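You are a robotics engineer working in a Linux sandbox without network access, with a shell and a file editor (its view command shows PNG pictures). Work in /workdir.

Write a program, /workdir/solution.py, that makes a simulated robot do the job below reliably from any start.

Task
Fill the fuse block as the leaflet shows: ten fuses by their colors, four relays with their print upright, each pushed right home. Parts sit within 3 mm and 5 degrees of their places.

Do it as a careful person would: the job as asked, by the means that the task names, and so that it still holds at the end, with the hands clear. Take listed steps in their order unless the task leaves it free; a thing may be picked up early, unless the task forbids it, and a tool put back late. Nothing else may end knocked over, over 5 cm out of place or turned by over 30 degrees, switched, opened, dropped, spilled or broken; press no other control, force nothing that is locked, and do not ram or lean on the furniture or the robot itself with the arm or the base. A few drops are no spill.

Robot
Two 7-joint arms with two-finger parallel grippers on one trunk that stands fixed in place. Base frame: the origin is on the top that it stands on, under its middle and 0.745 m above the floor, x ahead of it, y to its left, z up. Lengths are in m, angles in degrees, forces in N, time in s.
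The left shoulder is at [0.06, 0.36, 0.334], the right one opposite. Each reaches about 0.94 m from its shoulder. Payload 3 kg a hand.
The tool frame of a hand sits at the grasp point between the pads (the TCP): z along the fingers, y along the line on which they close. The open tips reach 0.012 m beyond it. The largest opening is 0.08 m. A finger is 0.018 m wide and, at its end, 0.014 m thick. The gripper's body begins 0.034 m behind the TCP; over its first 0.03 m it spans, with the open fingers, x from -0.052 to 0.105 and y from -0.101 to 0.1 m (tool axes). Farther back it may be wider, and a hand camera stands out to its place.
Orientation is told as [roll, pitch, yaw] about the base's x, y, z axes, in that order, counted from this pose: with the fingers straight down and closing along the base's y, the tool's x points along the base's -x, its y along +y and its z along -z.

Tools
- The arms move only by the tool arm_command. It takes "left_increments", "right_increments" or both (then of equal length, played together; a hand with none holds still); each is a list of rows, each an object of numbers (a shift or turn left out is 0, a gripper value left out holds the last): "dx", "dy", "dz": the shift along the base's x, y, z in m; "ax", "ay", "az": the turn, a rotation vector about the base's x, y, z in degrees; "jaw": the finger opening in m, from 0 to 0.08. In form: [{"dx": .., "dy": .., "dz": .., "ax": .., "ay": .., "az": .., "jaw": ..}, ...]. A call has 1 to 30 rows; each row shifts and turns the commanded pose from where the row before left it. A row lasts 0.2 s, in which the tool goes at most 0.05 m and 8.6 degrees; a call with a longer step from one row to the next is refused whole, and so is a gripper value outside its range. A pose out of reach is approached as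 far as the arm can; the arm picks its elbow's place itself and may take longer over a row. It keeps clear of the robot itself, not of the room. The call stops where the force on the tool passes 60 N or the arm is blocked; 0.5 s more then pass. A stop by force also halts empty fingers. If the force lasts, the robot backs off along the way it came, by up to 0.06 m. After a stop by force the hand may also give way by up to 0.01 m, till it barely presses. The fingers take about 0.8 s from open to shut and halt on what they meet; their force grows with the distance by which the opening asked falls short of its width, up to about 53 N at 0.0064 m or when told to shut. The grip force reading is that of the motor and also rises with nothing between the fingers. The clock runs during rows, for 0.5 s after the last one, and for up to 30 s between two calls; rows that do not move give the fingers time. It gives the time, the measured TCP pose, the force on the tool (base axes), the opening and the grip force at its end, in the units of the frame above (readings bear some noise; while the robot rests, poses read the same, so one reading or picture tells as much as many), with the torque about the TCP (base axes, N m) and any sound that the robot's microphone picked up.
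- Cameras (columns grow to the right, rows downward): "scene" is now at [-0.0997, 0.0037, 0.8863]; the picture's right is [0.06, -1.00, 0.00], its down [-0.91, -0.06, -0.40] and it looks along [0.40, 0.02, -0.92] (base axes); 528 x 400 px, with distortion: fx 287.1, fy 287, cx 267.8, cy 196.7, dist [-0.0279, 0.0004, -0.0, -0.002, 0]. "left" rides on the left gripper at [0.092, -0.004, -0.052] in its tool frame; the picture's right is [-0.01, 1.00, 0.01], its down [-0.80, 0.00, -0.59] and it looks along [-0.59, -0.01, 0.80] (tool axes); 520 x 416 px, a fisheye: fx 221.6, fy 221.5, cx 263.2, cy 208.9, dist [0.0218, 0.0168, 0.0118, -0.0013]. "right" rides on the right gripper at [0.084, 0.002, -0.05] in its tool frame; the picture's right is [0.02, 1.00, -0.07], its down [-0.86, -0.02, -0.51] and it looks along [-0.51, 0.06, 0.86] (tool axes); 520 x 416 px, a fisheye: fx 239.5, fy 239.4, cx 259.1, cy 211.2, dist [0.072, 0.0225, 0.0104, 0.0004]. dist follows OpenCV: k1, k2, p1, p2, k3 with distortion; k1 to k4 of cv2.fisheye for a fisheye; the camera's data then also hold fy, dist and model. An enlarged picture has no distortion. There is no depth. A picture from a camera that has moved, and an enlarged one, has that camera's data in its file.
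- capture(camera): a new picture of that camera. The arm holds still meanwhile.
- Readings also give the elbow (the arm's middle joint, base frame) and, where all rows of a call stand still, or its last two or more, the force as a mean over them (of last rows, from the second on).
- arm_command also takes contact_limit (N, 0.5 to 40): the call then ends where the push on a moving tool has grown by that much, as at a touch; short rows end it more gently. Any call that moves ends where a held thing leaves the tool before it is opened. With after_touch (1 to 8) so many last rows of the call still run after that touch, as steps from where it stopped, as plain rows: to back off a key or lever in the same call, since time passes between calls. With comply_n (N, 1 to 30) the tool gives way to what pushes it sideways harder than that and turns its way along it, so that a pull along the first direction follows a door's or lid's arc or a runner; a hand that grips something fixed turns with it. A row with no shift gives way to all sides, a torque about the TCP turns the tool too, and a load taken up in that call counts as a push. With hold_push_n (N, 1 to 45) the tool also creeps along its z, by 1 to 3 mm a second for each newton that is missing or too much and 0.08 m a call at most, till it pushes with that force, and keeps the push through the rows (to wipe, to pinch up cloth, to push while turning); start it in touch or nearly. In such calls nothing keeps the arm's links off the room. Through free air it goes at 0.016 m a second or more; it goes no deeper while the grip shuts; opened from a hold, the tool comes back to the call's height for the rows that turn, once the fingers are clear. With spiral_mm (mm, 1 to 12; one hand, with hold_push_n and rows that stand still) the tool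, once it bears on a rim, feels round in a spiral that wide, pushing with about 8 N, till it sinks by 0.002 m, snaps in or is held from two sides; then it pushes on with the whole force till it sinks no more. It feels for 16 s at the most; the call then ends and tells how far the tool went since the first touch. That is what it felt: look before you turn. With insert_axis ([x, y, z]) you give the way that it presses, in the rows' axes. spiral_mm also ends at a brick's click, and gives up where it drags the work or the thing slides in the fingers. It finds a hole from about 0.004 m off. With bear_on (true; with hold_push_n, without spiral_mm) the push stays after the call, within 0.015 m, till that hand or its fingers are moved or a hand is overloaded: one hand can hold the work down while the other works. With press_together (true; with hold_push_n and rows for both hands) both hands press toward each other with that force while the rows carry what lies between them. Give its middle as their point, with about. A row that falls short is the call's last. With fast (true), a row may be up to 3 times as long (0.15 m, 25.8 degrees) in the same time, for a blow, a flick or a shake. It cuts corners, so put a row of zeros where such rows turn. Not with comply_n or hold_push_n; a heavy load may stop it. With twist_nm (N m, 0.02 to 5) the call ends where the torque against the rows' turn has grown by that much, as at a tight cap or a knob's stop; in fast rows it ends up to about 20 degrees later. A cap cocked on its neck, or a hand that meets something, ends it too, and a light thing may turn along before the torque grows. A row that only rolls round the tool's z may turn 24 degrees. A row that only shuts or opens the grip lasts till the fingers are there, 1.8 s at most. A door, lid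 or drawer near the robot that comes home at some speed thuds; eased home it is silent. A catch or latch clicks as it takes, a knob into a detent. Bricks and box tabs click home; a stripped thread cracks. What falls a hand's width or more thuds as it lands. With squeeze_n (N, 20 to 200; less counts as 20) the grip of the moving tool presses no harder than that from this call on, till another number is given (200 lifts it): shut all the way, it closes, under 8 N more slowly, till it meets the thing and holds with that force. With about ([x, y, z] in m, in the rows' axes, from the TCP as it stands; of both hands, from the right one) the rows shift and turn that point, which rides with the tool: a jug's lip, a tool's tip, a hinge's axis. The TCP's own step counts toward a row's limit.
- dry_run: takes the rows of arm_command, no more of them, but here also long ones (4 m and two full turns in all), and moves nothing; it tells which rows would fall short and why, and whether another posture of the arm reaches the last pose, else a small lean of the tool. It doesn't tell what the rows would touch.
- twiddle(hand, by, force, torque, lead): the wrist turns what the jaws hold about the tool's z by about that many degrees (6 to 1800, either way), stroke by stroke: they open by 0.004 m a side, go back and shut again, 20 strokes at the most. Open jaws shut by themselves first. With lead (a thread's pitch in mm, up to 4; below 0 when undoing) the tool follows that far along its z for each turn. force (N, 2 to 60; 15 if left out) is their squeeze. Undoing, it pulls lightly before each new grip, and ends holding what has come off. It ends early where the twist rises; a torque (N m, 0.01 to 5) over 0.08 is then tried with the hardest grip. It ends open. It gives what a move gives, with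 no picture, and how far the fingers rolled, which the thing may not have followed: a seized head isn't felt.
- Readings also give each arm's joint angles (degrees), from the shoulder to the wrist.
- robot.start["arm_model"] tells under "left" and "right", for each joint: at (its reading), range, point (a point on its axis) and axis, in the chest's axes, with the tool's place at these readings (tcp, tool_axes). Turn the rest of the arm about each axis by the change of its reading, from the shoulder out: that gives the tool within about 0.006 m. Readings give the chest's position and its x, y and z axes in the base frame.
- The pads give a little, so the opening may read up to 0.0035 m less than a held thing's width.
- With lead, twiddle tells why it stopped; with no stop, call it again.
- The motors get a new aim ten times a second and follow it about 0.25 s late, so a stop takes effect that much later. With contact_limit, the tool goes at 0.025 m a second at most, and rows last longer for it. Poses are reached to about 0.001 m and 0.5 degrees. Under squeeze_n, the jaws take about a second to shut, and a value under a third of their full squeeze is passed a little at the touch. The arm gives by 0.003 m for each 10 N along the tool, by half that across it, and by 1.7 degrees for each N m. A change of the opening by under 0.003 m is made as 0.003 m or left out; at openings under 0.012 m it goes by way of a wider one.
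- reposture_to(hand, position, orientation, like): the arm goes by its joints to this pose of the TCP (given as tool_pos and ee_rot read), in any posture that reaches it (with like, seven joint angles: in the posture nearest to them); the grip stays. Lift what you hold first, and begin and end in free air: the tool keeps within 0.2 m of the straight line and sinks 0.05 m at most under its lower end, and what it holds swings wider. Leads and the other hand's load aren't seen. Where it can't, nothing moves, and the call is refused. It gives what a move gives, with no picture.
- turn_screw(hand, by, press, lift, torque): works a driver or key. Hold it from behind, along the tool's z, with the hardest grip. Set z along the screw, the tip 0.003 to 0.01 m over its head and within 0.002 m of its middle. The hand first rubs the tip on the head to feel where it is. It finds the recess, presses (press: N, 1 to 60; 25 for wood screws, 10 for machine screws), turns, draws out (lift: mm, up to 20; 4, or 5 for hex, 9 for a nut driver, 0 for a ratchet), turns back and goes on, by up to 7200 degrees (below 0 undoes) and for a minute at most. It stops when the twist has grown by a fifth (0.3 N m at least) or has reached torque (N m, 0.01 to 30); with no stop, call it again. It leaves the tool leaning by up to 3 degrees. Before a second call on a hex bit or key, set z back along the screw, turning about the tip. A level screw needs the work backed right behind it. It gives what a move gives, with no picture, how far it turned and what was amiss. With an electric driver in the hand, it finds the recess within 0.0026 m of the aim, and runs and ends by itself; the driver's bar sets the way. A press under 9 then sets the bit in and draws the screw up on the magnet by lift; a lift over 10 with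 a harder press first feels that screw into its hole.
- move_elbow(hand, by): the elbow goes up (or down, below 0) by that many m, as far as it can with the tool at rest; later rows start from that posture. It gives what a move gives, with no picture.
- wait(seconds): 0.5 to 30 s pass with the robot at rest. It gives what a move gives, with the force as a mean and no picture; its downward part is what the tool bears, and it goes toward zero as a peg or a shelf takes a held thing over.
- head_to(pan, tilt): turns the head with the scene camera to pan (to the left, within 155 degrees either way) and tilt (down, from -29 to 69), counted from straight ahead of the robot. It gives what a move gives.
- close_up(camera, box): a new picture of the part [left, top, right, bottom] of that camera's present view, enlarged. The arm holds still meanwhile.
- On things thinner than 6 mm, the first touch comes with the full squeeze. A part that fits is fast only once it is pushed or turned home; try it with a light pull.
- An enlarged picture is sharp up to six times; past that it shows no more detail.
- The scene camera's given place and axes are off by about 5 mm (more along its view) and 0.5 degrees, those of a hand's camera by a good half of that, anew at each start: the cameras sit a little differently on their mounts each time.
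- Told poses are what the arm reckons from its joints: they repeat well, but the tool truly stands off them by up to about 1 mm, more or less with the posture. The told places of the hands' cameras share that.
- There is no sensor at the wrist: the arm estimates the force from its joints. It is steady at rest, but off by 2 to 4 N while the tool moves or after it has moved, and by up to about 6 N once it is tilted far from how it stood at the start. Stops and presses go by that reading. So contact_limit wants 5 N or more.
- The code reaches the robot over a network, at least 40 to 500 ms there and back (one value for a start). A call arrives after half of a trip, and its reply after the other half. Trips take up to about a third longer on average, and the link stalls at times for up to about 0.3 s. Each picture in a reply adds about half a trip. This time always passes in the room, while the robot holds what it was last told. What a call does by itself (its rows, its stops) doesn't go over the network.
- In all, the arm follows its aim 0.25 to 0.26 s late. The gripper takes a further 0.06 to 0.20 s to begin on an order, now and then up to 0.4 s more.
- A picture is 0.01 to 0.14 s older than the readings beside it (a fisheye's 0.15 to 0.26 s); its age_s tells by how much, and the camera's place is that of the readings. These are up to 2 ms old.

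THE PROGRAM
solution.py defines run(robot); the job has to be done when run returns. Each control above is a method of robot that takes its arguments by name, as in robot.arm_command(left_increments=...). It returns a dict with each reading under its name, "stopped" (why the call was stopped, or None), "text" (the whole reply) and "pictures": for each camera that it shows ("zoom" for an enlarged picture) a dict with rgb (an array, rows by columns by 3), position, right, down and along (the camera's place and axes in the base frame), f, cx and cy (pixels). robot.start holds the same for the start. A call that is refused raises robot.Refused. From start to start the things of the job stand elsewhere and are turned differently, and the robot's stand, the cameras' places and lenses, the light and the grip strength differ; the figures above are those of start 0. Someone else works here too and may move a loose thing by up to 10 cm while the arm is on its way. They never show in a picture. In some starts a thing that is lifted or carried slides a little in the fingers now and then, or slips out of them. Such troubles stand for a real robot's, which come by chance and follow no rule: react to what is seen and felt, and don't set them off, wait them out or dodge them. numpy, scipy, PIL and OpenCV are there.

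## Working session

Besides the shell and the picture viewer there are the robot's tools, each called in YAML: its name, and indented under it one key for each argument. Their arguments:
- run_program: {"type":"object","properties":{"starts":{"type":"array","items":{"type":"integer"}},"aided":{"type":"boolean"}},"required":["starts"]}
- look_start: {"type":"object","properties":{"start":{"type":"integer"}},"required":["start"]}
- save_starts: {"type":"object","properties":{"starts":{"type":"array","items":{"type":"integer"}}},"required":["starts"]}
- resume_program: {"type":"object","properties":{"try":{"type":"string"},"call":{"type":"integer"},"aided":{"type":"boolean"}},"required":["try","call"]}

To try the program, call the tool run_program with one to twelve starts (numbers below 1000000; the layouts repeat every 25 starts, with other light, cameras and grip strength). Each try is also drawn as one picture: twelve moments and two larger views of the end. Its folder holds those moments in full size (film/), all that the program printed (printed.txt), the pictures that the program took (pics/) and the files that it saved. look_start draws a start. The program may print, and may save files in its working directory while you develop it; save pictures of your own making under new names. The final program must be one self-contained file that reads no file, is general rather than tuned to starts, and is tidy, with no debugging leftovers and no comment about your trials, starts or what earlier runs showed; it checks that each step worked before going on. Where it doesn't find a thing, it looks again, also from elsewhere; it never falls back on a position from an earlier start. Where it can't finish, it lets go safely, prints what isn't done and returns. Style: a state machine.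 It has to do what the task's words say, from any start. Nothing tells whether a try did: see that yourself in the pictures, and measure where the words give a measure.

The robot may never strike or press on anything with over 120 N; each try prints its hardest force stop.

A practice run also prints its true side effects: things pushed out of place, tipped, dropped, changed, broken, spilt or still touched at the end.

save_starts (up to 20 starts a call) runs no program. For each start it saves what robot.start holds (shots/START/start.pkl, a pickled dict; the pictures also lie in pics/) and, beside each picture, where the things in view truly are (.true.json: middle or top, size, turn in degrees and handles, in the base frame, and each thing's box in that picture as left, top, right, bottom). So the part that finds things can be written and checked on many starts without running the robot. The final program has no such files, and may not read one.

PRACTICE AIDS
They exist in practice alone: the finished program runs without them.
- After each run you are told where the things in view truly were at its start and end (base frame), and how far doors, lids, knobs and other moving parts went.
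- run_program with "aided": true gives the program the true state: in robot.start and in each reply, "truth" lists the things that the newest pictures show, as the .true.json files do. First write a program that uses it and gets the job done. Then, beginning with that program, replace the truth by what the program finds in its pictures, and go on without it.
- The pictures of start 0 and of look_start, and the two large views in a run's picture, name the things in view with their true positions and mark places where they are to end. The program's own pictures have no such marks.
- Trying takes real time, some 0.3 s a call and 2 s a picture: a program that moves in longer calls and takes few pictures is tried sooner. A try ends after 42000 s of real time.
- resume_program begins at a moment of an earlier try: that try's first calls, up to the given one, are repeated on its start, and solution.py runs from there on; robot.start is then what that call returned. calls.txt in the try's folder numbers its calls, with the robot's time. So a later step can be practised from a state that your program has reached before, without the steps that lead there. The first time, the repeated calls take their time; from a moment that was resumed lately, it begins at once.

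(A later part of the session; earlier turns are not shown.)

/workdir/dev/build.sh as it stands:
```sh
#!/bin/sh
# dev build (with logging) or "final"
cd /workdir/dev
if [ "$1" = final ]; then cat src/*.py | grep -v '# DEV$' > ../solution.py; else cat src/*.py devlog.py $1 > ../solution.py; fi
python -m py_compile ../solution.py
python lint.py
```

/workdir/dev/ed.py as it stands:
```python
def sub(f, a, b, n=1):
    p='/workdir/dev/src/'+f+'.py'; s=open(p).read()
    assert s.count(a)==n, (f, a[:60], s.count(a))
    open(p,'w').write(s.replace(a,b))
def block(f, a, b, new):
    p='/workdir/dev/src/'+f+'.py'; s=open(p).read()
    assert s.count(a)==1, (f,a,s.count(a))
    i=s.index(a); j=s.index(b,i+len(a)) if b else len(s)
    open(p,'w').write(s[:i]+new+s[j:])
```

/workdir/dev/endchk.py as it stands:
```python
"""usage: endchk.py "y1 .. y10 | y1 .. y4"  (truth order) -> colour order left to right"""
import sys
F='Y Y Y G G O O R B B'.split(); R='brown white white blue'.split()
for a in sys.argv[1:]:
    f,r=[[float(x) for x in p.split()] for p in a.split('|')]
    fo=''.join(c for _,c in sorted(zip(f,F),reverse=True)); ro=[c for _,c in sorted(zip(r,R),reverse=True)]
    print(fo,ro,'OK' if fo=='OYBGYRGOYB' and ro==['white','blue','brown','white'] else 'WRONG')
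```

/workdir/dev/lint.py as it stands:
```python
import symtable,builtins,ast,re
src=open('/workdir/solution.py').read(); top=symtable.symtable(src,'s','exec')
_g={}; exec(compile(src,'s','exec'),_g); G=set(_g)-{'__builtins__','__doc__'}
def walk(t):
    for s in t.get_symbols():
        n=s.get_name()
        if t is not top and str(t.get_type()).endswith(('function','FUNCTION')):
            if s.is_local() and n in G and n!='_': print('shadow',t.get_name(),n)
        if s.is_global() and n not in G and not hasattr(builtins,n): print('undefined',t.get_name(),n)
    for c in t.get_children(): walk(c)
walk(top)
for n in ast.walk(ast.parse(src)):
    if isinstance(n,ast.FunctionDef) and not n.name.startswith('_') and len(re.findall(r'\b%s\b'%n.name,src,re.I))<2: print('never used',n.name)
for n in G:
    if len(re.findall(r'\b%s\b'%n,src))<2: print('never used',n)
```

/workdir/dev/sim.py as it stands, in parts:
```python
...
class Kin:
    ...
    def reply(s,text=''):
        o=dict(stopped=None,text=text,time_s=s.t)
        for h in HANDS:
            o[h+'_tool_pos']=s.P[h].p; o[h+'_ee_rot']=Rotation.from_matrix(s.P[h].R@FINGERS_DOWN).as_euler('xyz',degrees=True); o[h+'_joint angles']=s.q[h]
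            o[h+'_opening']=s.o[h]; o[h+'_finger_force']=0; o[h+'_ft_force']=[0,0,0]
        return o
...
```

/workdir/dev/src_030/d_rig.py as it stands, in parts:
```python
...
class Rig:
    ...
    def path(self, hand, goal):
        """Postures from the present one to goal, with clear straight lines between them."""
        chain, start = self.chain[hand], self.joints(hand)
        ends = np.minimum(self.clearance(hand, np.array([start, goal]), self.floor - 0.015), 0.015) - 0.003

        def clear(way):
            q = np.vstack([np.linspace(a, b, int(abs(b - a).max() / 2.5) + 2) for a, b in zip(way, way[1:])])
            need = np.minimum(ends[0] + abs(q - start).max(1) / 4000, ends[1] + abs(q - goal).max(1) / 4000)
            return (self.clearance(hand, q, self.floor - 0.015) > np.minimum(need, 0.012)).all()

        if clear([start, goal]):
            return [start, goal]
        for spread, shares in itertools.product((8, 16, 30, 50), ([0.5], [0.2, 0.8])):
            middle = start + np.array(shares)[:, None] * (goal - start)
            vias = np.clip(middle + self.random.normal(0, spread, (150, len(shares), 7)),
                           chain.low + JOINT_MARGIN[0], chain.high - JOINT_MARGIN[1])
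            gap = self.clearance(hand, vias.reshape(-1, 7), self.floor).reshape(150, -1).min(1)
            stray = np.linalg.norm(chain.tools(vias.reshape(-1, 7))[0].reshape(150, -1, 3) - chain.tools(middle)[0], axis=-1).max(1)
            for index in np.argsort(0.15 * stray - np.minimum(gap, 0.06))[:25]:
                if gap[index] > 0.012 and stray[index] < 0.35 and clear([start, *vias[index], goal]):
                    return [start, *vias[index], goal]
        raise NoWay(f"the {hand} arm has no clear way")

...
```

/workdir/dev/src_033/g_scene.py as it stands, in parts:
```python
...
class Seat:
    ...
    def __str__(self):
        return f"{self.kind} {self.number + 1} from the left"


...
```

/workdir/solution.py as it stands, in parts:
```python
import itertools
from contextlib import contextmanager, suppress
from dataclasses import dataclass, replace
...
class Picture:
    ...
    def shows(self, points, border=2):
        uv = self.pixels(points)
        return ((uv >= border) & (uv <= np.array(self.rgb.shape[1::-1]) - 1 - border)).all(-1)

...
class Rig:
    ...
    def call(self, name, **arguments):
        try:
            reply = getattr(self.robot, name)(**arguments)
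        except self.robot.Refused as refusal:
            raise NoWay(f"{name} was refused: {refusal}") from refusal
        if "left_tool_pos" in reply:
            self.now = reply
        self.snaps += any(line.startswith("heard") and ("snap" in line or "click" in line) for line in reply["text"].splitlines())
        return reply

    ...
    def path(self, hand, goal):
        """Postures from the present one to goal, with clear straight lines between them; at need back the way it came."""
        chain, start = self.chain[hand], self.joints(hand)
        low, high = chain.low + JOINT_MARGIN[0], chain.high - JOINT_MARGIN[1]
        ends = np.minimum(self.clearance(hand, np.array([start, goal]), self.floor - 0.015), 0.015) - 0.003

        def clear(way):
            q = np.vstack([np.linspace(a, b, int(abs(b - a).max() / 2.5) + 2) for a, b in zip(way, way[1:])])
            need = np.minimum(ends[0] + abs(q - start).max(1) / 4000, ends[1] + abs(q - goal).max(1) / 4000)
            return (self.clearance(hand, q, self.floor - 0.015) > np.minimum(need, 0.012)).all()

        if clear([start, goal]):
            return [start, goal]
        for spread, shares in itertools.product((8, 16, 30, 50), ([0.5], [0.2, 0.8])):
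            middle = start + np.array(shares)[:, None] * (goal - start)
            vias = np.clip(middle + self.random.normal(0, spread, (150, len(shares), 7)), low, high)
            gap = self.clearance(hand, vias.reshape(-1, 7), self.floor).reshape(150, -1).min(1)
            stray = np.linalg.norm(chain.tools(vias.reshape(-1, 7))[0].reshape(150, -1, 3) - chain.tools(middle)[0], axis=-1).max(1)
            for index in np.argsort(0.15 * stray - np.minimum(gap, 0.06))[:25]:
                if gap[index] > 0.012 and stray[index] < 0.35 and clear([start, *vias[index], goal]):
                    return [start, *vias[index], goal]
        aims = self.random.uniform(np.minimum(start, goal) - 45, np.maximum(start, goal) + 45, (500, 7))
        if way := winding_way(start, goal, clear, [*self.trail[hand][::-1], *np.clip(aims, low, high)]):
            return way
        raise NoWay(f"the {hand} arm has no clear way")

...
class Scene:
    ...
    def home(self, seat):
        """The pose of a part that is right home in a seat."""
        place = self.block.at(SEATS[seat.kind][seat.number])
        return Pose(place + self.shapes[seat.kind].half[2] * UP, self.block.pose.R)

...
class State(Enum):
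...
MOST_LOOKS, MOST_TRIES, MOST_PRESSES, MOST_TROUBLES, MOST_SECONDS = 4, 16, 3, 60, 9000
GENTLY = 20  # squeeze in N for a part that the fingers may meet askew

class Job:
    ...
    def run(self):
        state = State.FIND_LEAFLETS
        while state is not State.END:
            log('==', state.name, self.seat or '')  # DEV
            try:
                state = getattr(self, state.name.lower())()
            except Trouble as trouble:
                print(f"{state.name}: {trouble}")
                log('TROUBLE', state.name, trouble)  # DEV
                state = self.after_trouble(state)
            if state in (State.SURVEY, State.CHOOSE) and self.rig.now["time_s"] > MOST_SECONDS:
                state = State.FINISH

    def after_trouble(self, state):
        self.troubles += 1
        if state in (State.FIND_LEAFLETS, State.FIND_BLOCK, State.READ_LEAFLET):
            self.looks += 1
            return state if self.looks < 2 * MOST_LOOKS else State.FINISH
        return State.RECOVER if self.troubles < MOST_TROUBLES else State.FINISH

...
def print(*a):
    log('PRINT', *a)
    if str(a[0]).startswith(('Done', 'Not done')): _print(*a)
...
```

run_program:
  starts: [207,208,213,221,222,226,227,231]

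```text
start 207: the program ran to its end; ended at 2089 s after 1254 calls; force stops 0; side effects: none; picture: runs/035_start207/film.png
truly, at the start (base frame, m): maxi fuse middle [0.344, 0.237, 0.004], turned -61.0 degrees; maxi fuse middle [0.239, 0.212, 0.004], turned -97.0 degrees; maxi fuse middle [0.232, 0.135, 0.004], turned 82.0 degrees; maxi fuse middle [0.291, 0.04, 0.021], turned 179.0 degrees; maxi fuse middle [0.414, 0.196, 0.004], turned 131.0 degrees; maxi fuse middle [0.355, 0.086, 0.021], turned -1.0 degrees; maxi fuse middle [0.354, 0.039, 0.021], turned -176.0 degrees; maxi fuse middle [0.354, 0.063, 0.021], turned 179.0 degrees; maxi fuse middle [0.355, 0.11, 0.021], turned 179.0 degrees; cube relay middle [0.22, -0.383, 0.024], turned 54.0 degrees; cube relay middle [0.438, -0.251, 0.013], turned 133.0 degrees; cube relay middle [0.303, -0.278, 0.013], turned 77.0 degrees; rusty thermostat middle [0.412, 0.32, 0.032], turned -121.0 degrees; outlet nut middle [0.525, 0.305, 0.005], turned -124.0 degrees; leaflet middle [0.588, -0.07, 0.127], turned -94.0 degrees; outlet nut middle [0.486, 0.383, 0.005], turned -42.0 degrees
truly, at the end (base frame, m): maxi fuse middle [0.301, -0.048, 0.042], turned 176.0 degrees; maxi fuse middle [0.29, -0.194, 0.043], turned -4.0 degrees; maxi fuse middle [0.296, -0.11, 0.043], turned 176.0 degrees; maxi fuse middle [0.298, -0.089, 0.042], turned 176.0 degrees; maxi fuse middle [0.293, -0.152, 0.042], turned 176.0 degrees; maxi fuse middle [0.292, -0.173, 0.043], turned 176.0 degrees; maxi fuse middle [0.302, -0.027, 0.042], turned -4.0 degrees; maxi fuse middle [0.295, -0.131, 0.043], turned 176.0 degrees; maxi fuse middle [0.3, -0.069, 0.042], turned 176.0 degrees; maxi fuse middle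 [0.289, -0.215, 0.042], turned 176.0 degrees; cube relay middle [0.349, -0.151, 0.045], turned -4.0 degrees; cube relay middle [0.345, -0.204, 0.045], turned -4.0 degrees; cube relay middle [0.357, -0.045, 0.045], turned -4.0 degrees; cube relay middle [0.353, -0.098, 0.045], turned -4.0 degrees; scrap dish middle [0.358, 0.713, 0.015], turned -131.0 degrees; carrier gasket middle [0.468, 0.635, 0.003], turned -129.0 degrees
Done: all fuses and relays are right home.

start 208: the program ran to its end; ended at 1614 s after 861 calls; force stops 0; side effects: none; picture: runs/035_start208/film.png
truly, at the start (base frame, m): maxi fuse middle [0.289, 0.14, 0.018], turned -175.0 degrees; maxi fuse middle [0.207, 0.036, 0.001], turned 134.0 degrees; maxi fuse middle [0.253, -0.097, 0.001], turned 87.0 degrees; maxi fuse middle [0.491, 0.271, 0.001], turned -71.0 degrees; maxi fuse middle [0.425, 0.116, 0.001], turned 139.0 degrees; maxi fuse middle [0.357, 0.076, 0.018], turned 5.0 degrees; maxi fuse middle [0.355, 0.1, 0.018], turned -175.0 degrees; maxi fuse middle [0.352, 0.123, 0.018], turned 6.0 degrees; cube relay middle [0.239, -0.322, 0.01], turned -146.0 degrees; cube relay middle [0.327, -0.339, 0.021], turned 159.0 degrees; cube relay middle [0.476, -0.262, 0.01], turned -147.0 degrees; cube relay middle [0.505, -0.31, 0.01], turned 1.0 degrees; leaflet middle [0.642, -0.045, 0.14], turned -89.0 degrees; outlet nut middle [0.412, 0.399, 0.003], turned -82.0 degrees; leaflet middle [0.588, 0.556, 0.14], turned -83.0 degrees; outlet nut middle [0.402, 0.442, 0.003], turned -95.0 degrees
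truly, at the end (base frame, m): maxi fuse middle [0.335, -0.169, 0.039], turned -173.0 degrees; maxi fuse middle [0.319, -0.026, 0.039], turned -173.0 degrees; maxi fuse middle [0.326, -0.087, 0.039], turned -173.0 degrees; maxi fuse middle [0.324, -0.067, 0.039], turned -173.0 degrees; maxi fuse middle [0.331, -0.128, 0.039], turned 7.0 degrees; maxi fuse middle [0.317, -0.006, 0.039], turned -173.0 degrees; maxi fuse middle [0.333, -0.148, 0.039], turned -173.0 degrees; maxi fuse middle [0.328, -0.108, 0.039], turned 7.0 degrees; maxi fuse middle [0.337, -0.189, 0.039], turned -173.0 degrees; maxi fuse middle [0.321, -0.047, 0.039], turned 7.0 degrees; cube relay middle [0.384, -0.117, 0.041], turned 7.0 degrees; cube relay middle [0.372, -0.014, 0.041], turned 7.0 degrees; cube relay middle [0.39, -0.169, 0.041], turned 6.0 degrees; cube relay middle [0.378, -0.066, 0.041], turned 6.0 degrees; water outlet middle [0.401, 0.559, 0.022], turned -63.0 degrees; scrap dish middle [0.213, 0.723, 0.013], turned -133.0 degrees
Done: all fuses and relays are right home.

start 213: the program ran to its end; ended at 1591 s after 990 calls; force stops 0; side effects: none; picture: runs/035_start213/film.png
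truly, at the start (base frame, m): maxi fuse middle [0.251, 0.274, -0.004], turned -21.0 degrees; maxi fuse middle [0.123, 0.144, -0.004], turned 105.0 degrees; maxi fuse middle [0.353, 0.131, 0.014], turned -16.0 degrees; maxi fuse middle [0.286, 0.119, 0.014], turned -15.0 degrees; maxi fuse middle [0.186, 0.017, -0.004], turned -74.0 degrees; maxi fuse middle [0.408, 0.236, -0.004], turned 176.0 degrees; maxi fuse middle [0.443, 0.17, -0.004], turned -102.0 degrees; maxi fuse middle [0.291, 0.143, 0.014], turned 169.0 degrees; maxi fuse middle [0.349, 0.107, 0.014], turned 174.0 degrees; maxi fuse middle [0.434, 0.106, -0.004], turned 156.0 degrees; cube relay middle [0.228, -0.204, 0.005], turned 53.0 degrees; cube relay middle [0.222, -0.306, 0.005], turned 127.0 degrees; cube relay middle [0.492, -0.242, 0.005], turned 114.0 degrees; cube relay middle [0.471, -0.315, 0.005], turned -122.0 degrees; leaflet middle [0.652, -0.134, 0.131], turned -91.0 degrees; outlet nut middle [0.496, 0.348, -0.003], turned -113.0 degrees
truly, at the end (base frame, m): maxi fuse middle [0.326, -0.146, 0.036], turned -177.0 degrees; maxi fuse middle [0.321, -0.061, 0.036], turned 3.0 degrees; maxi fuse middle [0.318, 0.003, 0.036], turned 3.0 degrees; maxi fuse middle [0.324, -0.103, 0.035], turned 3.0 degrees; maxi fuse middle [0.32, -0.04, 0.035], turned 3.0 degrees; maxi fuse middle [0.325, -0.125, 0.035], turned -177.0 degrees; maxi fuse middle [0.316, 0.024, 0.036], turned -177.0 degrees; maxi fuse middle [0.323, -0.082, 0.035], turned -177.0 degrees; maxi fuse middle [0.319, -0.019, 0.036], turned -177.0 degrees; maxi fuse middle [0.327, -0.167, 0.035], turned -177.0 degrees; cube relay middle [0.379, -0.095, 0.038], turned 3.0 degrees; cube relay middle [0.382, -0.149, 0.038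], turned 3.0 degrees; cube relay middle [0.373, 0.013, 0.038], turned 3.0 degrees; cube relay middle [0.376, -0.041, 0.038], turned 3.0 degrees; water outlet middle [0.438, 0.543, 0.016], turned -127.0 degrees; new thermostat middle [0.272, 0.407, 0.025], turned -116.0 degrees
Done: all fuses and relays are right home.

start 221: the program ran to its end; ended at 1419 s after 881 calls; force stops 0; side effects: none; picture: runs/035_start221/film.png
truly, at the start (base frame, m): maxi fuse middle [0.25, 0.266, 0.0], turned 23.0 degrees; maxi fuse middle [0.139, 0.184, 0.0], turned 177.0 degrees; maxi fuse middle [0.327, 0.146, 0.017], turned -170.0 degrees; maxi fuse middle [0.335, 0.1, 0.017], turned -170.0 degrees; maxi fuse middle [0.168, 0.017, 0.0], turned -107.0 degrees; maxi fuse middle [0.428, 0.273, 0.0], turned 37.0 degrees; maxi fuse middle [0.468, 0.194, 0.0], turned 176.0 degrees; maxi fuse middle [0.27, 0.113, 0.017], turned -170.0 degrees; maxi fuse middle [0.479, 0.113, 0.0], turned 109.0 degrees; maxi fuse middle [0.266, 0.136, 0.017], turned -170.0 degrees; cube relay middle [0.249, -0.169, 0.012], turned 99.0 degrees; cube relay middle [0.307, -0.302, 0.02], turned -111.0 degrees; cube relay middle [0.436, -0.213, 0.009], turned -173.0 degrees; cube relay middle [0.251, -0.298, 0.02], turned -38.0 degrees; leaflet middle [0.573, 0.559, 0.136], turned -85.0 degrees; leaflet middle [0.592, -0.145, 0.136], turned -79.0 degrees
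truly, at the end (base frame, m): maxi fuse middle [0.303, -0.16, 0.038], turned -175.0 degrees; maxi fuse middle [0.296, -0.078, 0.038], turned -175.0 degrees; maxi fuse middle [0.29, -0.016, 0.038], turned -175.0 degrees; maxi fuse middle [0.299, -0.119, 0.038], turned -175.0 degrees; maxi fuse middle [0.293, -0.058, 0.038], turned 5.0 degrees; maxi fuse middle [0.301, -0.14, 0.037], turned -175.0 degrees; maxi fuse middle [0.288, 0.004, 0.038], turned -175.0 degrees; maxi fuse middle [0.297, -0.099, 0.038], turned -175.0 degrees; maxi fuse middle [0.292, -0.037, 0.038], turned 5.0 degrees; maxi fuse middle [0.305, -0.181, 0.038], turned -175.0 degrees; cube relay middle [0.353, -0.11, 0.04], turned 5.0 degrees; cube relay middle [0.344, -0.005, 0.04], turned 5.0 degrees; cube relay middle [0.358, -0.162, 0.04], turned 5.0 degrees; cube relay middle [0.348, -0.057, 0.04], turned 5.0 degrees; water outlet middle [0.382, 0.502, 0.019], turned -88.0 degrees; scrap dish middle [0.219, 0.701, 0.01], turned -137.0 degrees
Done: all fuses and relays are right home.

start 222: the program ran to its end; ended at 2623 s after 1478 calls; force stops 1, the hardest at 65 N; side effects: none; picture: runs/035_start222/film.png
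truly, at the start (base frame, m): maxi fuse middle [0.174, -0.124, -0.003], turned -93.0 degrees; maxi fuse middle [0.152, -0.176, -0.003], turned -103.0 degrees; maxi fuse middle [0.177, -0.274, -0.003], turned 156.0 degrees; maxi fuse middle [0.274, -0.203, 0.014], turned 179.0 degrees; maxi fuse middle [0.274, -0.226, 0.014], turned 179.0 degrees; maxi fuse middle [0.277, -0.075, -0.003], turned 9.0 degrees; maxi fuse middle [0.39, -0.125, -0.003], turned 4.0 degrees; maxi fuse middle [0.388, -0.172, -0.003], turned 110.0 degrees; maxi fuse middle [0.387, -0.238, -0.003], turned 150.0 degrees; maxi fuse middle [0.331, -0.263, -0.003], turned 170.0 degrees; cube relay middle [0.178, -0.476, 0.006], turned -131.0 degrees; cube relay middle [0.134, -0.584, 0.006], turned -142.0 degrees; cube relay middle [0.369, -0.536, 0.006], turned 148.0 degrees; cube relay middle [0.473, -0.651, 0.006], turned 43.0 degrees; leaflet middle [0.559, -0.362, 0.122], turned -79.0 degrees; outlet nut middle [0.507, -0.014, -0.001], turned -130.0 degrees
truly, at the end (base frame, m): maxi fuse middle [0.287, -0.328, 0.034], turned 179.0 degrees; maxi fuse middle [0.284, -0.471, 0.035], turned 179.0 degrees; maxi fuse middle [0.286, -0.389, 0.035], turned 179.0 degrees; maxi fuse middle [0.285, -0.43, 0.035], turned -1.0 degrees; maxi fuse middle [0.286, -0.369, 0.035], turned 179.0 degrees; maxi fuse middle [0.288, -0.307, 0.035], turned 179.0 degrees; maxi fuse middle [0.285, -0.451, 0.034], turned 179.0 degrees; maxi fuse middle [0.286, -0.41, 0.034], turned 179.0 degrees; maxi fuse middle [0.284, -0.492, 0.035], turned 179.0 degrees; maxi fuse middle [0.287, -0.348, 0.035], turned 179.0 degrees; cube relay middle [0.339, -0.427, 0.037], turned -1.0 degrees; cube relay middle [0.338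, -0.479, 0.037], turned -1.0 degrees; cube relay middle [0.342, -0.322, 0.037], turned -1.0 degrees; cube relay middle [0.34, -0.375, 0.038], turned -1.0 degrees; relay holder middle [0.308, -0.621, 0.001], turned -108.0 degrees; carrier gasket middle [0.44, 0.463, -0.003], turned -93.0 degrees
Done: all fuses and relays are right home.

start 226: the program ran to its end; ended at 1586 s after 1011 calls; force stops 0; side effects: none; picture: runs/035_start226/film.png
truly, at the start (base frame, m): maxi fuse middle [0.222, -0.238, -0.006], turned -30.0 degrees; maxi fuse middle [0.289, -0.11, -0.006], turned 177.0 degrees; maxi fuse middle [0.364, -0.291, 0.012], turned 173.0 degrees; maxi fuse middle [0.367, -0.267, 0.012], turned -7.0 degrees; maxi fuse middle [0.302, -0.283, 0.012], turned 173.0 degrees; maxi fuse middle [0.501, -0.221, -0.006], turned -169.0 degrees; maxi fuse middle [0.509, -0.123, -0.006], turned -142.0 degrees; maxi fuse middle [0.444, -0.18, -0.006], turned 124.0 degrees; maxi fuse middle [0.308, -0.236, 0.012], turned 172.0 degrees; maxi fuse middle [0.305, -0.26, 0.012], turned -2.0 degrees; cube relay middle [0.225, -0.524, 0.004], turned 3.0 degrees; cube relay middle [0.22, -0.688, 0.004], turned -168.0 degrees; cube relay middle [0.305, -0.626, 0.004], turned -127.0 degrees; cube relay middle [0.398, -0.752, 0.004], turned -23.0 degrees; leaflet middle [0.615, -0.532, 0.122], turned -99.0 degrees; outlet nut middle [0.51, -0.035, -0.004], turned -59.0 degrees
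truly, at the end (base frame, m): maxi fuse middle [0.352, -0.454, 0.033], turned -174.0 degrees; maxi fuse middle [0.345, -0.392, 0.033], turned -174.0 degrees; maxi fuse middle [0.361, -0.537, 0.033], turned 6.0 degrees; maxi fuse middle [0.356, -0.495, 0.033], turned -174.0 degrees; maxi fuse middle [0.35, -0.433, 0.033], turned -174.0 degrees; maxi fuse middle [0.342, -0.371, 0.033], turned -174.0 degrees; maxi fuse middle [0.359, -0.516, 0.033], turned 6.0 degrees; maxi fuse middle [0.354, -0.475, 0.033], turned 6.0 degrees; maxi fuse middle [0.347, -0.412, 0.034], turned -174.0 degrees; maxi fuse middle [0.363, -0.558, 0.033], turned 6.0 degrees; cube relay middle [0.411, -0.485, 0.035], turned 7.0 degrees; cube relay middle [0.399, -0.379, 0.035], turned 6.0 degrees; cube relay middle [0.416, -0.537, 0.035], turned 6.0 degrees; cube relay middle [0.405, -0.432, 0.035], turned 6.0 degrees; relay holder middle [0.402, -0.674, -0.001], turned -64.0 degrees; leaflet middle [0.615, -0.532, 0.122], turned -99.0 degrees
Done: all fuses and relays are right home.

start 227: the program ran to its end; ended at 1620 s after 1033 calls; force stops 0; side effects: none; picture: runs/035_start227/film.png
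truly, at the start (base frame, m): maxi fuse middle [0.287, -0.148, -0.004], turned 98.0 degrees; maxi fuse middle [0.116, -0.196, -0.004], turned 150.0 degrees; maxi fuse middle [0.185, -0.287, -0.004], turned 69.0 degrees; maxi fuse middle [0.226, -0.227, -0.004], turned 12.0 degrees; maxi fuse middle [0.183, -0.416, -0.004], turned -26.0 degrees; maxi fuse middle [0.343, -0.203, -0.004], turned 28.0 degrees; maxi fuse middle [0.365, -0.326, 0.013], turned -179.0 degrees; maxi fuse middle [0.364, -0.279, 0.013], turned 1.0 degrees; maxi fuse middle [0.364, -0.303, 0.013], turned 1.0 degrees; maxi fuse middle [0.365, -0.35, 0.013], turned -179.0 degrees; cube relay middle [0.204, -0.62, 0.005], turned 18.0 degrees; cube relay middle [0.125, -0.672, 0.005], turned -45.0 degrees; cube relay middle [0.198, -0.565, 0.005], turned -86.0 degrees; cube relay middle [0.366, -0.788, 0.016], turned -176.0 degrees; leaflet middle [0.64, 0.117, 0.127], turned -91.0 degrees; outlet nut middle [0.48, 0.017, -0.003], turned -58.0 degrees
truly, at the end (base frame, m): maxi fuse middle [0.295, -0.486, 0.034], turned 179.0 degrees; maxi fuse middle [0.296, -0.423, 0.034], turned 179.0 degrees; maxi fuse middle [0.293, -0.569, 0.034], turned -1.0 degrees; maxi fuse middle [0.294, -0.528, 0.034], turned 179.0 degrees; maxi fuse middle [0.295, -0.465, 0.034], turned 179.0 degrees; maxi fuse middle [0.294, -0.549, 0.034], turned 179.0 degrees; maxi fuse middle [0.296, -0.403, 0.034], turned -1.0 degrees; maxi fuse middle [0.294, -0.507, 0.034], turned -1.0 degrees; maxi fuse middle [0.293, -0.59, 0.034], turned 179.0 degrees; maxi fuse middle [0.296, -0.444, 0.034], turned 179.0 degrees; cube relay middle [0.349, -0.524, 0.037], turned -1.0 degrees; cube relay middle [0.348, -0.577, 0.037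], turned -1.0 degrees; cube relay middle [0.351, -0.418, 0.037], turned -1.0 degrees; cube relay middle [0.35, -0.471, 0.037], turned -1.0 degrees; relay holder middle [0.343, -0.757, 0.0], turned -101.0 degrees; leaflet middle [0.559, -0.463, 0.127], turned -92.0 degrees
Done: all fuses and relays are right home.

start 231: the program ran to its end; ended at 2210 s after 1306 calls; force stops 1, the hardest at 77 N; side effects: none; picture: runs/035_start231/film.png
truly, at the start (base frame, m): maxi fuse middle [0.088, 0.141, -0.004], turned 3.0 degrees; maxi fuse middle [0.165, 0.229, -0.004], turned 178.0 degrees; maxi fuse middle [0.298, 0.175, 0.013], turned -168.0 degrees; maxi fuse middle [0.128, 0.04, -0.004], turned 48.0 degrees; maxi fuse middle [0.067, 0.05, -0.004], turned -86.0 degrees; maxi fuse middle [0.234, 0.168, 0.013], turned 7.0 degrees; maxi fuse middle [0.26, 0.269, -0.004], turned -13.0 degrees; maxi fuse middle [0.292, 0.224, 0.013], turned 7.0 degrees; maxi fuse middle [0.301, 0.151, 0.013], turned -168.0 degrees; maxi fuse middle [0.322, 0.096, -0.004], turned 13.0 degrees; cube relay middle [0.235, -0.237, 0.005], turned -119.0 degrees; cube relay middle [0.158, -0.227, 0.005], turned -49.0 degrees; cube relay middle [0.404, -0.212, 0.016], turned 62.0 degrees; cube relay middle [0.268, -0.303, 0.005], turned 166.0 degrees; leaflet middle [0.562, -0.025, 0.134], turned -73.0 degrees; outlet nut middle [0.403, 0.365, -0.003], turned -76.0 degrees
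truly, at the end (base frame, m): maxi fuse middle [0.283, -0.124, 0.036], turned -173.0 degrees; maxi fuse middle [0.274, -0.038, 0.035], turned -173.0 degrees; maxi fuse middle [0.266, 0.026, 0.035], turned -173.0 degrees; maxi fuse middle [0.271, -0.017, 0.036], turned 7.0 degrees; maxi fuse middle [0.278, -0.081, 0.035], turned 7.0 degrees; maxi fuse middle [0.264, 0.047, 0.035], turned 7.0 degrees; maxi fuse middle [0.281, -0.102, 0.035], turned -173.0 degrees; maxi fuse middle [0.276, -0.06, 0.036], turned 7.0 degrees; maxi fuse middle [0.269, 0.004, 0.036], turned -173.0 degrees; maxi fuse middle [0.286, -0.145, 0.035], turned -173.0 degrees; cube relay middle [0.334, -0.07, 0.038], turned 6.0 degrees; cube relay middle [0.341, -0.124, 0.038], turned 6.0 degrees; cube relay middle [0.322, 0.039, 0.038], turned 6.0 degrees; cube relay middle [0.328, -0.015, 0.038], turned 6.0 degrees; water outlet middle [0.333, 0.625, 0.016], turned -67.0 degrees; leaflet middle [0.536, 0.606, 0.134], turned -83.0 degrees
Done: all fuses and relays are right home.
```

```bash
cd /workdir; python dev/endchk.py "-48 -194 -110 -89 -152 -173 -27 -131 -69 -215|-151 -204 -45 -98" "-169 -26 -87 -67 -128 -6 -148 -108 -189 -47|-117 -14 -169 -66" "-146 -61 3 -103 -40 -125 24 -82 -19 -167|-95 -149 13 -41" "-160 -78 -16 -119 -58 -140 4 -99 -37 -181|-110 -5 -162 -57" "-328 -471 -389 -430 -369 -307 -451 -410 -492 -348|-427 -479 -322 -375" "-454 -392 -537 -495 -433 -371 -516 -475 -412 -558|-485 -379 -537 -432" "-486 -423 -569 -528 -465 -549 -403 -507 -590 -444|-524 -577 -418 -471" "-124 -38 26 -17 -81 47 -102 -60 4 -145|-70 -124 39 -15" | cut -d] -f2 | xargs; python dev/chk.py 035 | grep -v entered | cut -c1-170; grep -c leant runs/035*/log.txt | cut -d: -f2 | xargs
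```

```text
OK OK OK OK OK OK OK OK
035_start207 FBrS phIL pI! phI! phI! pL phI! pL phI pS pL pRS phI D pRS D pL phI phI pI pL pI phRS D pL phI pI pI pI ?
    #236 INSERTED False [ 1.5  0.9 -1.9]
    #462 INSERTED False [ 1.  -1.9 -1.5]
    #639 PICK stopped in row 8 (right hand): the held thing left the tool
    #640 PICK the fuse has left the fingers
    #750 PICK stopped in row 6 (right hand): the held thing left the tool
    #753 PICK the fuse has left the fingers
    #1026 HAND_OVER dq 36 heard: thud | stopped (right hand): the held thing left the tool
    #1026 HAND_OVER the right arm stopped on its way: stopped (right hand): the held thing left the tool; the co
035_start208 FBrSS phIL pI! phI! pRSRS pL phI! pI! pI pL phI phI phI phI pL phI phI pI pI pI ?
    #337 PICK heard: thud
    #337 PICK the relay has left the fingers
    #338 SURVEY dq 55 stopped (left hand): the held thing left the tool
    #338 SURVEY the left arm stopped on its way: stopped (left hand): the held thing left the tool; the command
035_start213 FBrS pL pL phI! phI! pRS D phI! phI! pL pL pI phI phI phI pI phI phI pI pI pL phI ?
    #344 PICK stopped in row 8 (left hand): the held thing left the tool
    #346 PICK the relay has left the fingers
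035_start221 FBrS pI! pI! pL phI! phI! pI pL phI pL phI phI pI phI pL phI pI pL phI pI ?
035_start222 FBrS DS pL pS DS D DS D pL phI! pL phI! pL phI! pL phI! pL phI phI pL phI pI pI D pL phI phI phI pL phI phI ?
    #468 DRAG stopped in row 1 (left hand): the held thing left the tool
    #737 INSERTED False [3.7 1.6 6.4]
    #1411 INSERT | heard: snap | stopped in row 1 (right hand): the force on the tool passed its limit at 65 N
035_start226 FBrS pL phI! pL phI! pS pL phI! pL phI! D phI D phI pI pI pI phI phI pL phI pI pI ?
    #340 PICK #340 dry right short: row 7, 8, 9 (row 7: joint 4 at its end (1 is at the shoulder); short by 0.003 m and 0.0 degrees; another
    #343 PICK #343 dry right short: row 8, 9 (row 8: joint 3, 4 at its end (1 is at the shoulder); short by 0.039 m and 0.0 degrees; another
035_start227 FBrS D D pL D pL phI! pI! pL phI! phI! pL pL phI D pL phI phI pL phI pL phI pI phI pI pI pI ?
035_start231 FFBrS pL pI! pL phI! pL phI! pL phI! pIRL pL phI D phI pR D phI pL phI DS pL phI pI pL phI pI pI phI ?! ?
    #10 FIND_LEAFLETS the leaflets weren't found
    #425 INSERT heard: snap | stopped in row 3 (right hand): the force on the tool passed its limit at 77 N
    #507 INSERTED False [ 0.3 -0.8 -9.3]
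    #577 INSERTED False [-5.   0.5 -7. ]
    #579 INSERT the fuse has slid in the fingers
    #745 PICK #745 dry left short: row 2, 3, 4, 7, 8 (row 2: the arm can't take that pose from this posture; short by 0.008 m and 0.0 degrees
    #747 PICK #747 dry left short: row 2, 3, 4, 7, 8 (row 2: the arm can't take that pose from this posture; short by 0.008 m and 0.0 degrees
    #749 PICK #749 dry left short: row 2, 3, 4, 7, 8 (row 2: the arm can't take that pose from this posture; short by 0.008 m and 0.0 degrees
    #749 PICK the left arm would fall short
0 0 0 0 0 0 0 0
```

```bash
cd /workdir && awk '/#55[2-9] |#5[67][0-9] /{f=1} /#581 /{f=0} f' runs/035_start231/log.txt | sed 's/\[[-0-9]*, [-0-9]*, [-0-9]*, [-0-9, ]*\]//' | cut -c1-170 | head -48; grep -E "^CAL" runs/035_start231/log.txt | cut -c1-100; grep -E "^(ENTERED|INSERTED)" runs/035_start231/log.txt | cut -d' ' -f2- | xargs -d'\n'; grep -E "^SEAT|^== (PRESS|INSPECT)" runs/035_start231/log.txt | tail -31 | sed 's/ from the left//' | head -16 | xargs -d'\n'
```

```text
   #552 dry every row is in reach
   #553 898.8 arm_c r [0.2978, 0.1746, 0.124] [0.2, 0.1, 101.4] 0.0406 [-1.0, 0.2, 0.0]   
   #554 close_up right  wall 858 cpu 82
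CONFIRM 0.87 0.71 [-0.7 -0.2  0. ]
   #555 900.3 arm_c r [0.2971, 0.1745, 0.073] [0.0, -0.2, 101.9] 0.0406 [0.7, 1.4, 0.7]   
   #556 903.5 arm_c r [0.2975, 0.1749, 0.0277] [0.0, -0.2, 101.9] 0.0406 [-0.9, 0.5, 1.7]   
   #557 904.9 arm_c r [0.2975, 0.1749, 0.0277] [0.0, -0.2, 101.9] 0.0277 [-1.0, 0.3, 1.9]   
   #558 907.7 arm_c r [0.2979, 0.1754, 0.124] [0.0, -0.2, 101.9] 0.0277 [-1.0, 0.8, -0.2]   
   #559 close_up right  wall 865 cpu 82
  GRIP 0.77 [-1.6 -0.1 -0.3] [0.2 2.8 0.5] 
  GRIP 0.77 [-1.6 -0.1 -0.2] [0.1 2.8 0.1] 
  GRIP 0.77 [-1.7 -0.  -0.2] [0.8 3.  1.5] *
== INSERT fuse 2 from the left
   #560 909.8 repos r [0.2671, 0.0231, 0.1257] [0.7, -3.0, 97.7] 0.0277 [-0.8, 0.6, 0.1]  dq 1 
   #561 dry every row is in reach
   #562 910.8 arm_c r [0.267, 0.0234, 0.1255] [0.7, -3.0, 97.8] 0.0277 [-1.0, 1.0, 0.1]   
   #563 912.1 arm_c r [0.2668, 0.0236, 0.0912] [0.8, -3.0, 97.8] 0.0277 [-1.1, 1.2, -0.6]   
   #564 close_up right  wall 870 cpu 83
  GRIP 0.64 [-0.5  0.1  0.7] [-0.1 -0.8 -0.1] *
  GRIP 0.64 [-0.7  0.   0.7] [-0.1 -0.1 -0.2] 
  GRIP 0.64 [-1.3 -0.1  1. ] [-0.8  0.1 -1.1] 
   #565 914.4 arm_c r [0.2676, 0.0226, 0.0648] [0.7, -2.2, 97.8] 0.0277 [-2.5, 0.4, 2.1]   
   #566 915.9 arm_c r [0.2673, 0.0224, 0.0614] [0.7, -2.2, 97.8] 0.0277 [-0.2, 0.6, 3.1]   stopped in row 4 (right hand): TOUCH; the commanded pose now lies on the row's 
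   #567 933.0 arm_c r [0.2677, 0.0217, 0.0583] [0.2, -2.3, 97.5] 0.0277 [2.3, -1.8, 11.2]   the right went: [0.0003, -0.0008, -0.0029]
ENTERED 4.3
   #568 934.2 arm_c r [0.2677, 0.0218, 0.0583] [0.1, -2.4, 96.8] 0.0277 [0.5, -2.5, 16.8]   
   #569 935.7 arm_c r [0.2677, 0.022, 0.0582] [0.2, -2.1, 96.9] 0.0277 [-1.3, -4.0, 20.8]   
   #570 937.0 arm_c r [0.2677, 0.022, 0.0582] [0.1, -2.1, 97.0] 0.0277 [-2.2, -4.0, 25.5]   
   #571 938.2 arm_c r [0.2676, 0.0222, 0.0582] [0.0, -2.1, 97.1] 0.0277 [3.2, -2.3, 25.9]   
   #572 939.5 arm_c r [0.2673, 0.0226, 0.0583] [0.0, -2.1, 97.1] 0.0277 [-2.1, -2.7, 32.2]   
   #573 940.7 arm_c r [0.2671, 0.0236, 0.0584] [0.1, -2.2, 97.1] 0.0277 [-0.7, -5.3, 41.6]   
   #574 942.0 arm_c r [0.267, 0.024, 0.0584] [-0.1, -2.5, 97.2] 0.0277 [1.3, 2.2, 39.2]   
   #575 943.3 arm_c r [0.267, 0.0249, 0.0579] [0.0, -2.4, 97.2] 0.0277 [0.6, 0.3, 44.1]   
   #576 944.5 arm_c r [0.2665, 0.0272, 0.0575] [0.0, -2.5, 97.2] 0.0277 [-1.2, 2.0, 50.5]   
   #577 946.0 arm_c r [0.2662, 0.0276, 0.0574] [0.4, -2.5, 96.8] 0.0277 [1.2, -0.7, 8.7]   
INSERTED False [-5.   0.5 -7. ]
   #578 947.2 arm_c r [0.2651, 0.0225, 0.0895] [1.3, -2.3, 97.6] 0.0277 [0.0, 2.0, 1.6]   
   #579 close_up right  wall 913 cpu 83
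  GRIP 0.52 [ 3.4  0.1 -1.9] [0.1 1.3 0.4] 
  GRIP 0.71 [ 6.1 -0.4 -4. ] [-0.6 24.1  0.1] 
  GRIP 0.72 [ 5.5 -0.5 -3.5] [-0.7 26.5  1. ] *
PRINT INSERT: the fuse has slid in the fingers
TROUBLE INSERT the fuse has slid in the fingers
== RECOVER fuse 2 from the left
   #580 948.8 arm_c l [0.3003, 0.6199, 0.36] [0.0, 0.2, 0.0] 0.0079 [-1.1, 0.3, -0.9]   
CAL 5 [ 0.2751 -0.0493  0.0306] -0.008631570151557733 0.9735945966279492 8.431100742633739e-05 [(arr
CAL 5 [ 0.2752 -0.0491  0.0305] -0.008784366045763218 0.9746674890869466 0.00014441245117950954 [(ar
4.9 True [ 1.  -0.1 -0.3] 3.7 True [-1.3 -0.2  2. ] 6.8 True [-1.3  0.1  2.8] 1.9 False [ 0.3 -0.8 -9.3] 4.5 True [-0.9 -0.5 -0.6] 4.3 False [-5.   0.5 -7. ] 8.5 True [-0.4  0.3 -0.1] 6.1 True [ 2.6 -0.  -0. ] 8.3 True [ 0.8  0.2 -0.1] 9.5 True [-2.5  1.   0.7] 8.8 True [-0.8  0.5  0.5] 7.3 True [-0.9  0.4  0.7] 8.6 True [-0.4 -0.1  0.3] 8.6 True [-1.1  0.6 -0. ] 7.1 True [-1.3  0.   0.7] 8.7 True [-0.3  0.8  1.3]
== INSPECT fuse 10 SEAT relay 1 0.60 [-0.   0.7  0.4] SEAT relay 2 0.70 [-0.1  0.5  0.1] SEAT fuse 2 0.59 [-0.2  0.8  3.1] SEAT fuse 5 0.55 [-0.2  0.6  0.7] SEAT fuse 4 0.49 [-0.5  0.6  1. ] SEAT fuse 1 0.67 [-0.4  0.7  2.4] SEAT fuse 3 0.57 [0.3 0.5 1.5] SEAT relay 3 0.70 [0.4 0.1 0.7] SEAT relay 4 0.69 [0.1 0.1 0.9] SEAT fuse 9 0.63 [ 0.  -0.   2.7] SEAT fuse 7 0.65 [-0.   0.2  1.3] SEAT fuse 8 0.65 [-0.   0.1  1.3] SEAT fuse 6 0.59 [ 0.3 -0.2  2. ] SEAT fuse 10 0.66 [0.8 0.3 1.2] == PRESS fuse 2
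```

```bash
cd /workdir/dev && cat > e7.py <<'EOF'
from ed import *
sub('a_geom','import itertools\n','''"""Fill the fuse block as its leaflet shows.

The hand cameras find the leaflet and the block, are calibrated on the block's slots, read the colours and the order
of the steps from the leaflet, and find the loose parts. Each part is then taken (drawn out of a tight place or laid
down anew first, if need be), passed to the other hand if it lay on its side, felt into its seat and pushed home.
The state machine is the class Job at the end of the file.
"""
import itertools
''')
sub('d_rig','''        self.snaps += any(line.startswith("heard") and ("snap" in line or "click" in line) for line in reply["text"].splitlines())
''','''        for line in reply["text"].splitlines():
            self.snaps += line.startswith("heard") and ("snap" in line or "click" in line)
            if "leant on" in line:
                print("Warning:", line)
''')
sub('j_job','''            except Trouble as trouble:
''','''            except (Trouble, *BAD_PICTURE) as trouble:
''')
sub('j_job','''GENTLY = 20''','''BAD_PICTURE = ValueError, IndexError, cv2.error  # how the numerics fail on a picture that shows nothing of use
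GENTLY = 20''')
sub('j_job','''        self.troubles += 1
''','''        self.troubles += 1
        if state is State.FINISH:
            return State.END
''')
sub('d_rig','''with clear straight lines between them; at need back the way it came."""''','''with clear straight lines between them."""''')
EOF
python e7.py; ./build.sh final; cd ..; wc solution.py; awk 'length>135' solution.py | wc -l; awk '{print length}' solution.py | sort -n | tail -3; grep -nE "DEV|log\(|open\(|pickle|truth" solution.py | grep -v "np.log"; grep -nE "^\s*#|  # " solution.py | grep -v -- "-----" | cut -c1-170; python - <<'EOF'
import ast,re
s=open('/workdir/solution.py').read(); t=ast.parse(s)
names=[n.name for n in ast.walk(t) if isinstance(n,(ast.FunctionDef,ast.ClassDef))]+[x.id for n in t.body if isinstance(n,ast.Assign) for g in n.targets for x in ast.walk(g) if isinstance(x,ast.Name)]
print('used once:',[n for n in set(names) if len(re.findall(r'\b'+n+r'\b',s))<2])
EOF
```

```text
undefined top hand
undefined top i
undefined top x
undefined top y
undefined top _
undefined top dy
undefined top dx
undefined top w
undefined top h
  2168  13598 111440 solution.py
1
135
135
140
178:        # Only with the forearm rolled over can the hand point straight down close to the arm's own foot.
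240:# The camera mast with its bar; then also its foot, and the room kept round the arms' feet, with their plates.
593:# The block's frame: origin on its top amid the fuse row, x to the right along that row, y toward the relays.
598:# The outlines printed round the slots: x, y, width, length.
821:        # The turns that leave the body looking about the same, grouped by the side on which they leave the pins.
1175:        # The hands meet beside the block, so that a part that slips doesn't fall among the seated ones.
1251:# A grip is the tool's pose in the frame of the part that it holds.
1255:GIVE = 0.014  # how far the arm gives under a firm push
1464:        # Only so much of the onward cost counts as could be saved if the part lay better.
1639:        # With its pins out of sight, only its print tells which way up a relay is.
1772:BAD_PICTURE = ValueError, IndexError, cv2.error  # how the numerics fail on a picture that shows nothing of use
1773:GENTLY = 20  # squeeze in N for a part that the fingers may meet askew
1857:        # Furniture may stand beside the table, so the arms don't swing far out either.
1997:            # Taken by its length, the part may have one pad between its pins.
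2091:        # A relay can snap in a little askew; a press on its top sets it flat.
used once: ['__matmul__', '__bool__', '__call__', 'recover', 'find_leaflets', 'choose', 'read_leaflet', 'inspect', 'hand_over', '__str__', 'find_block', 'finish']
```

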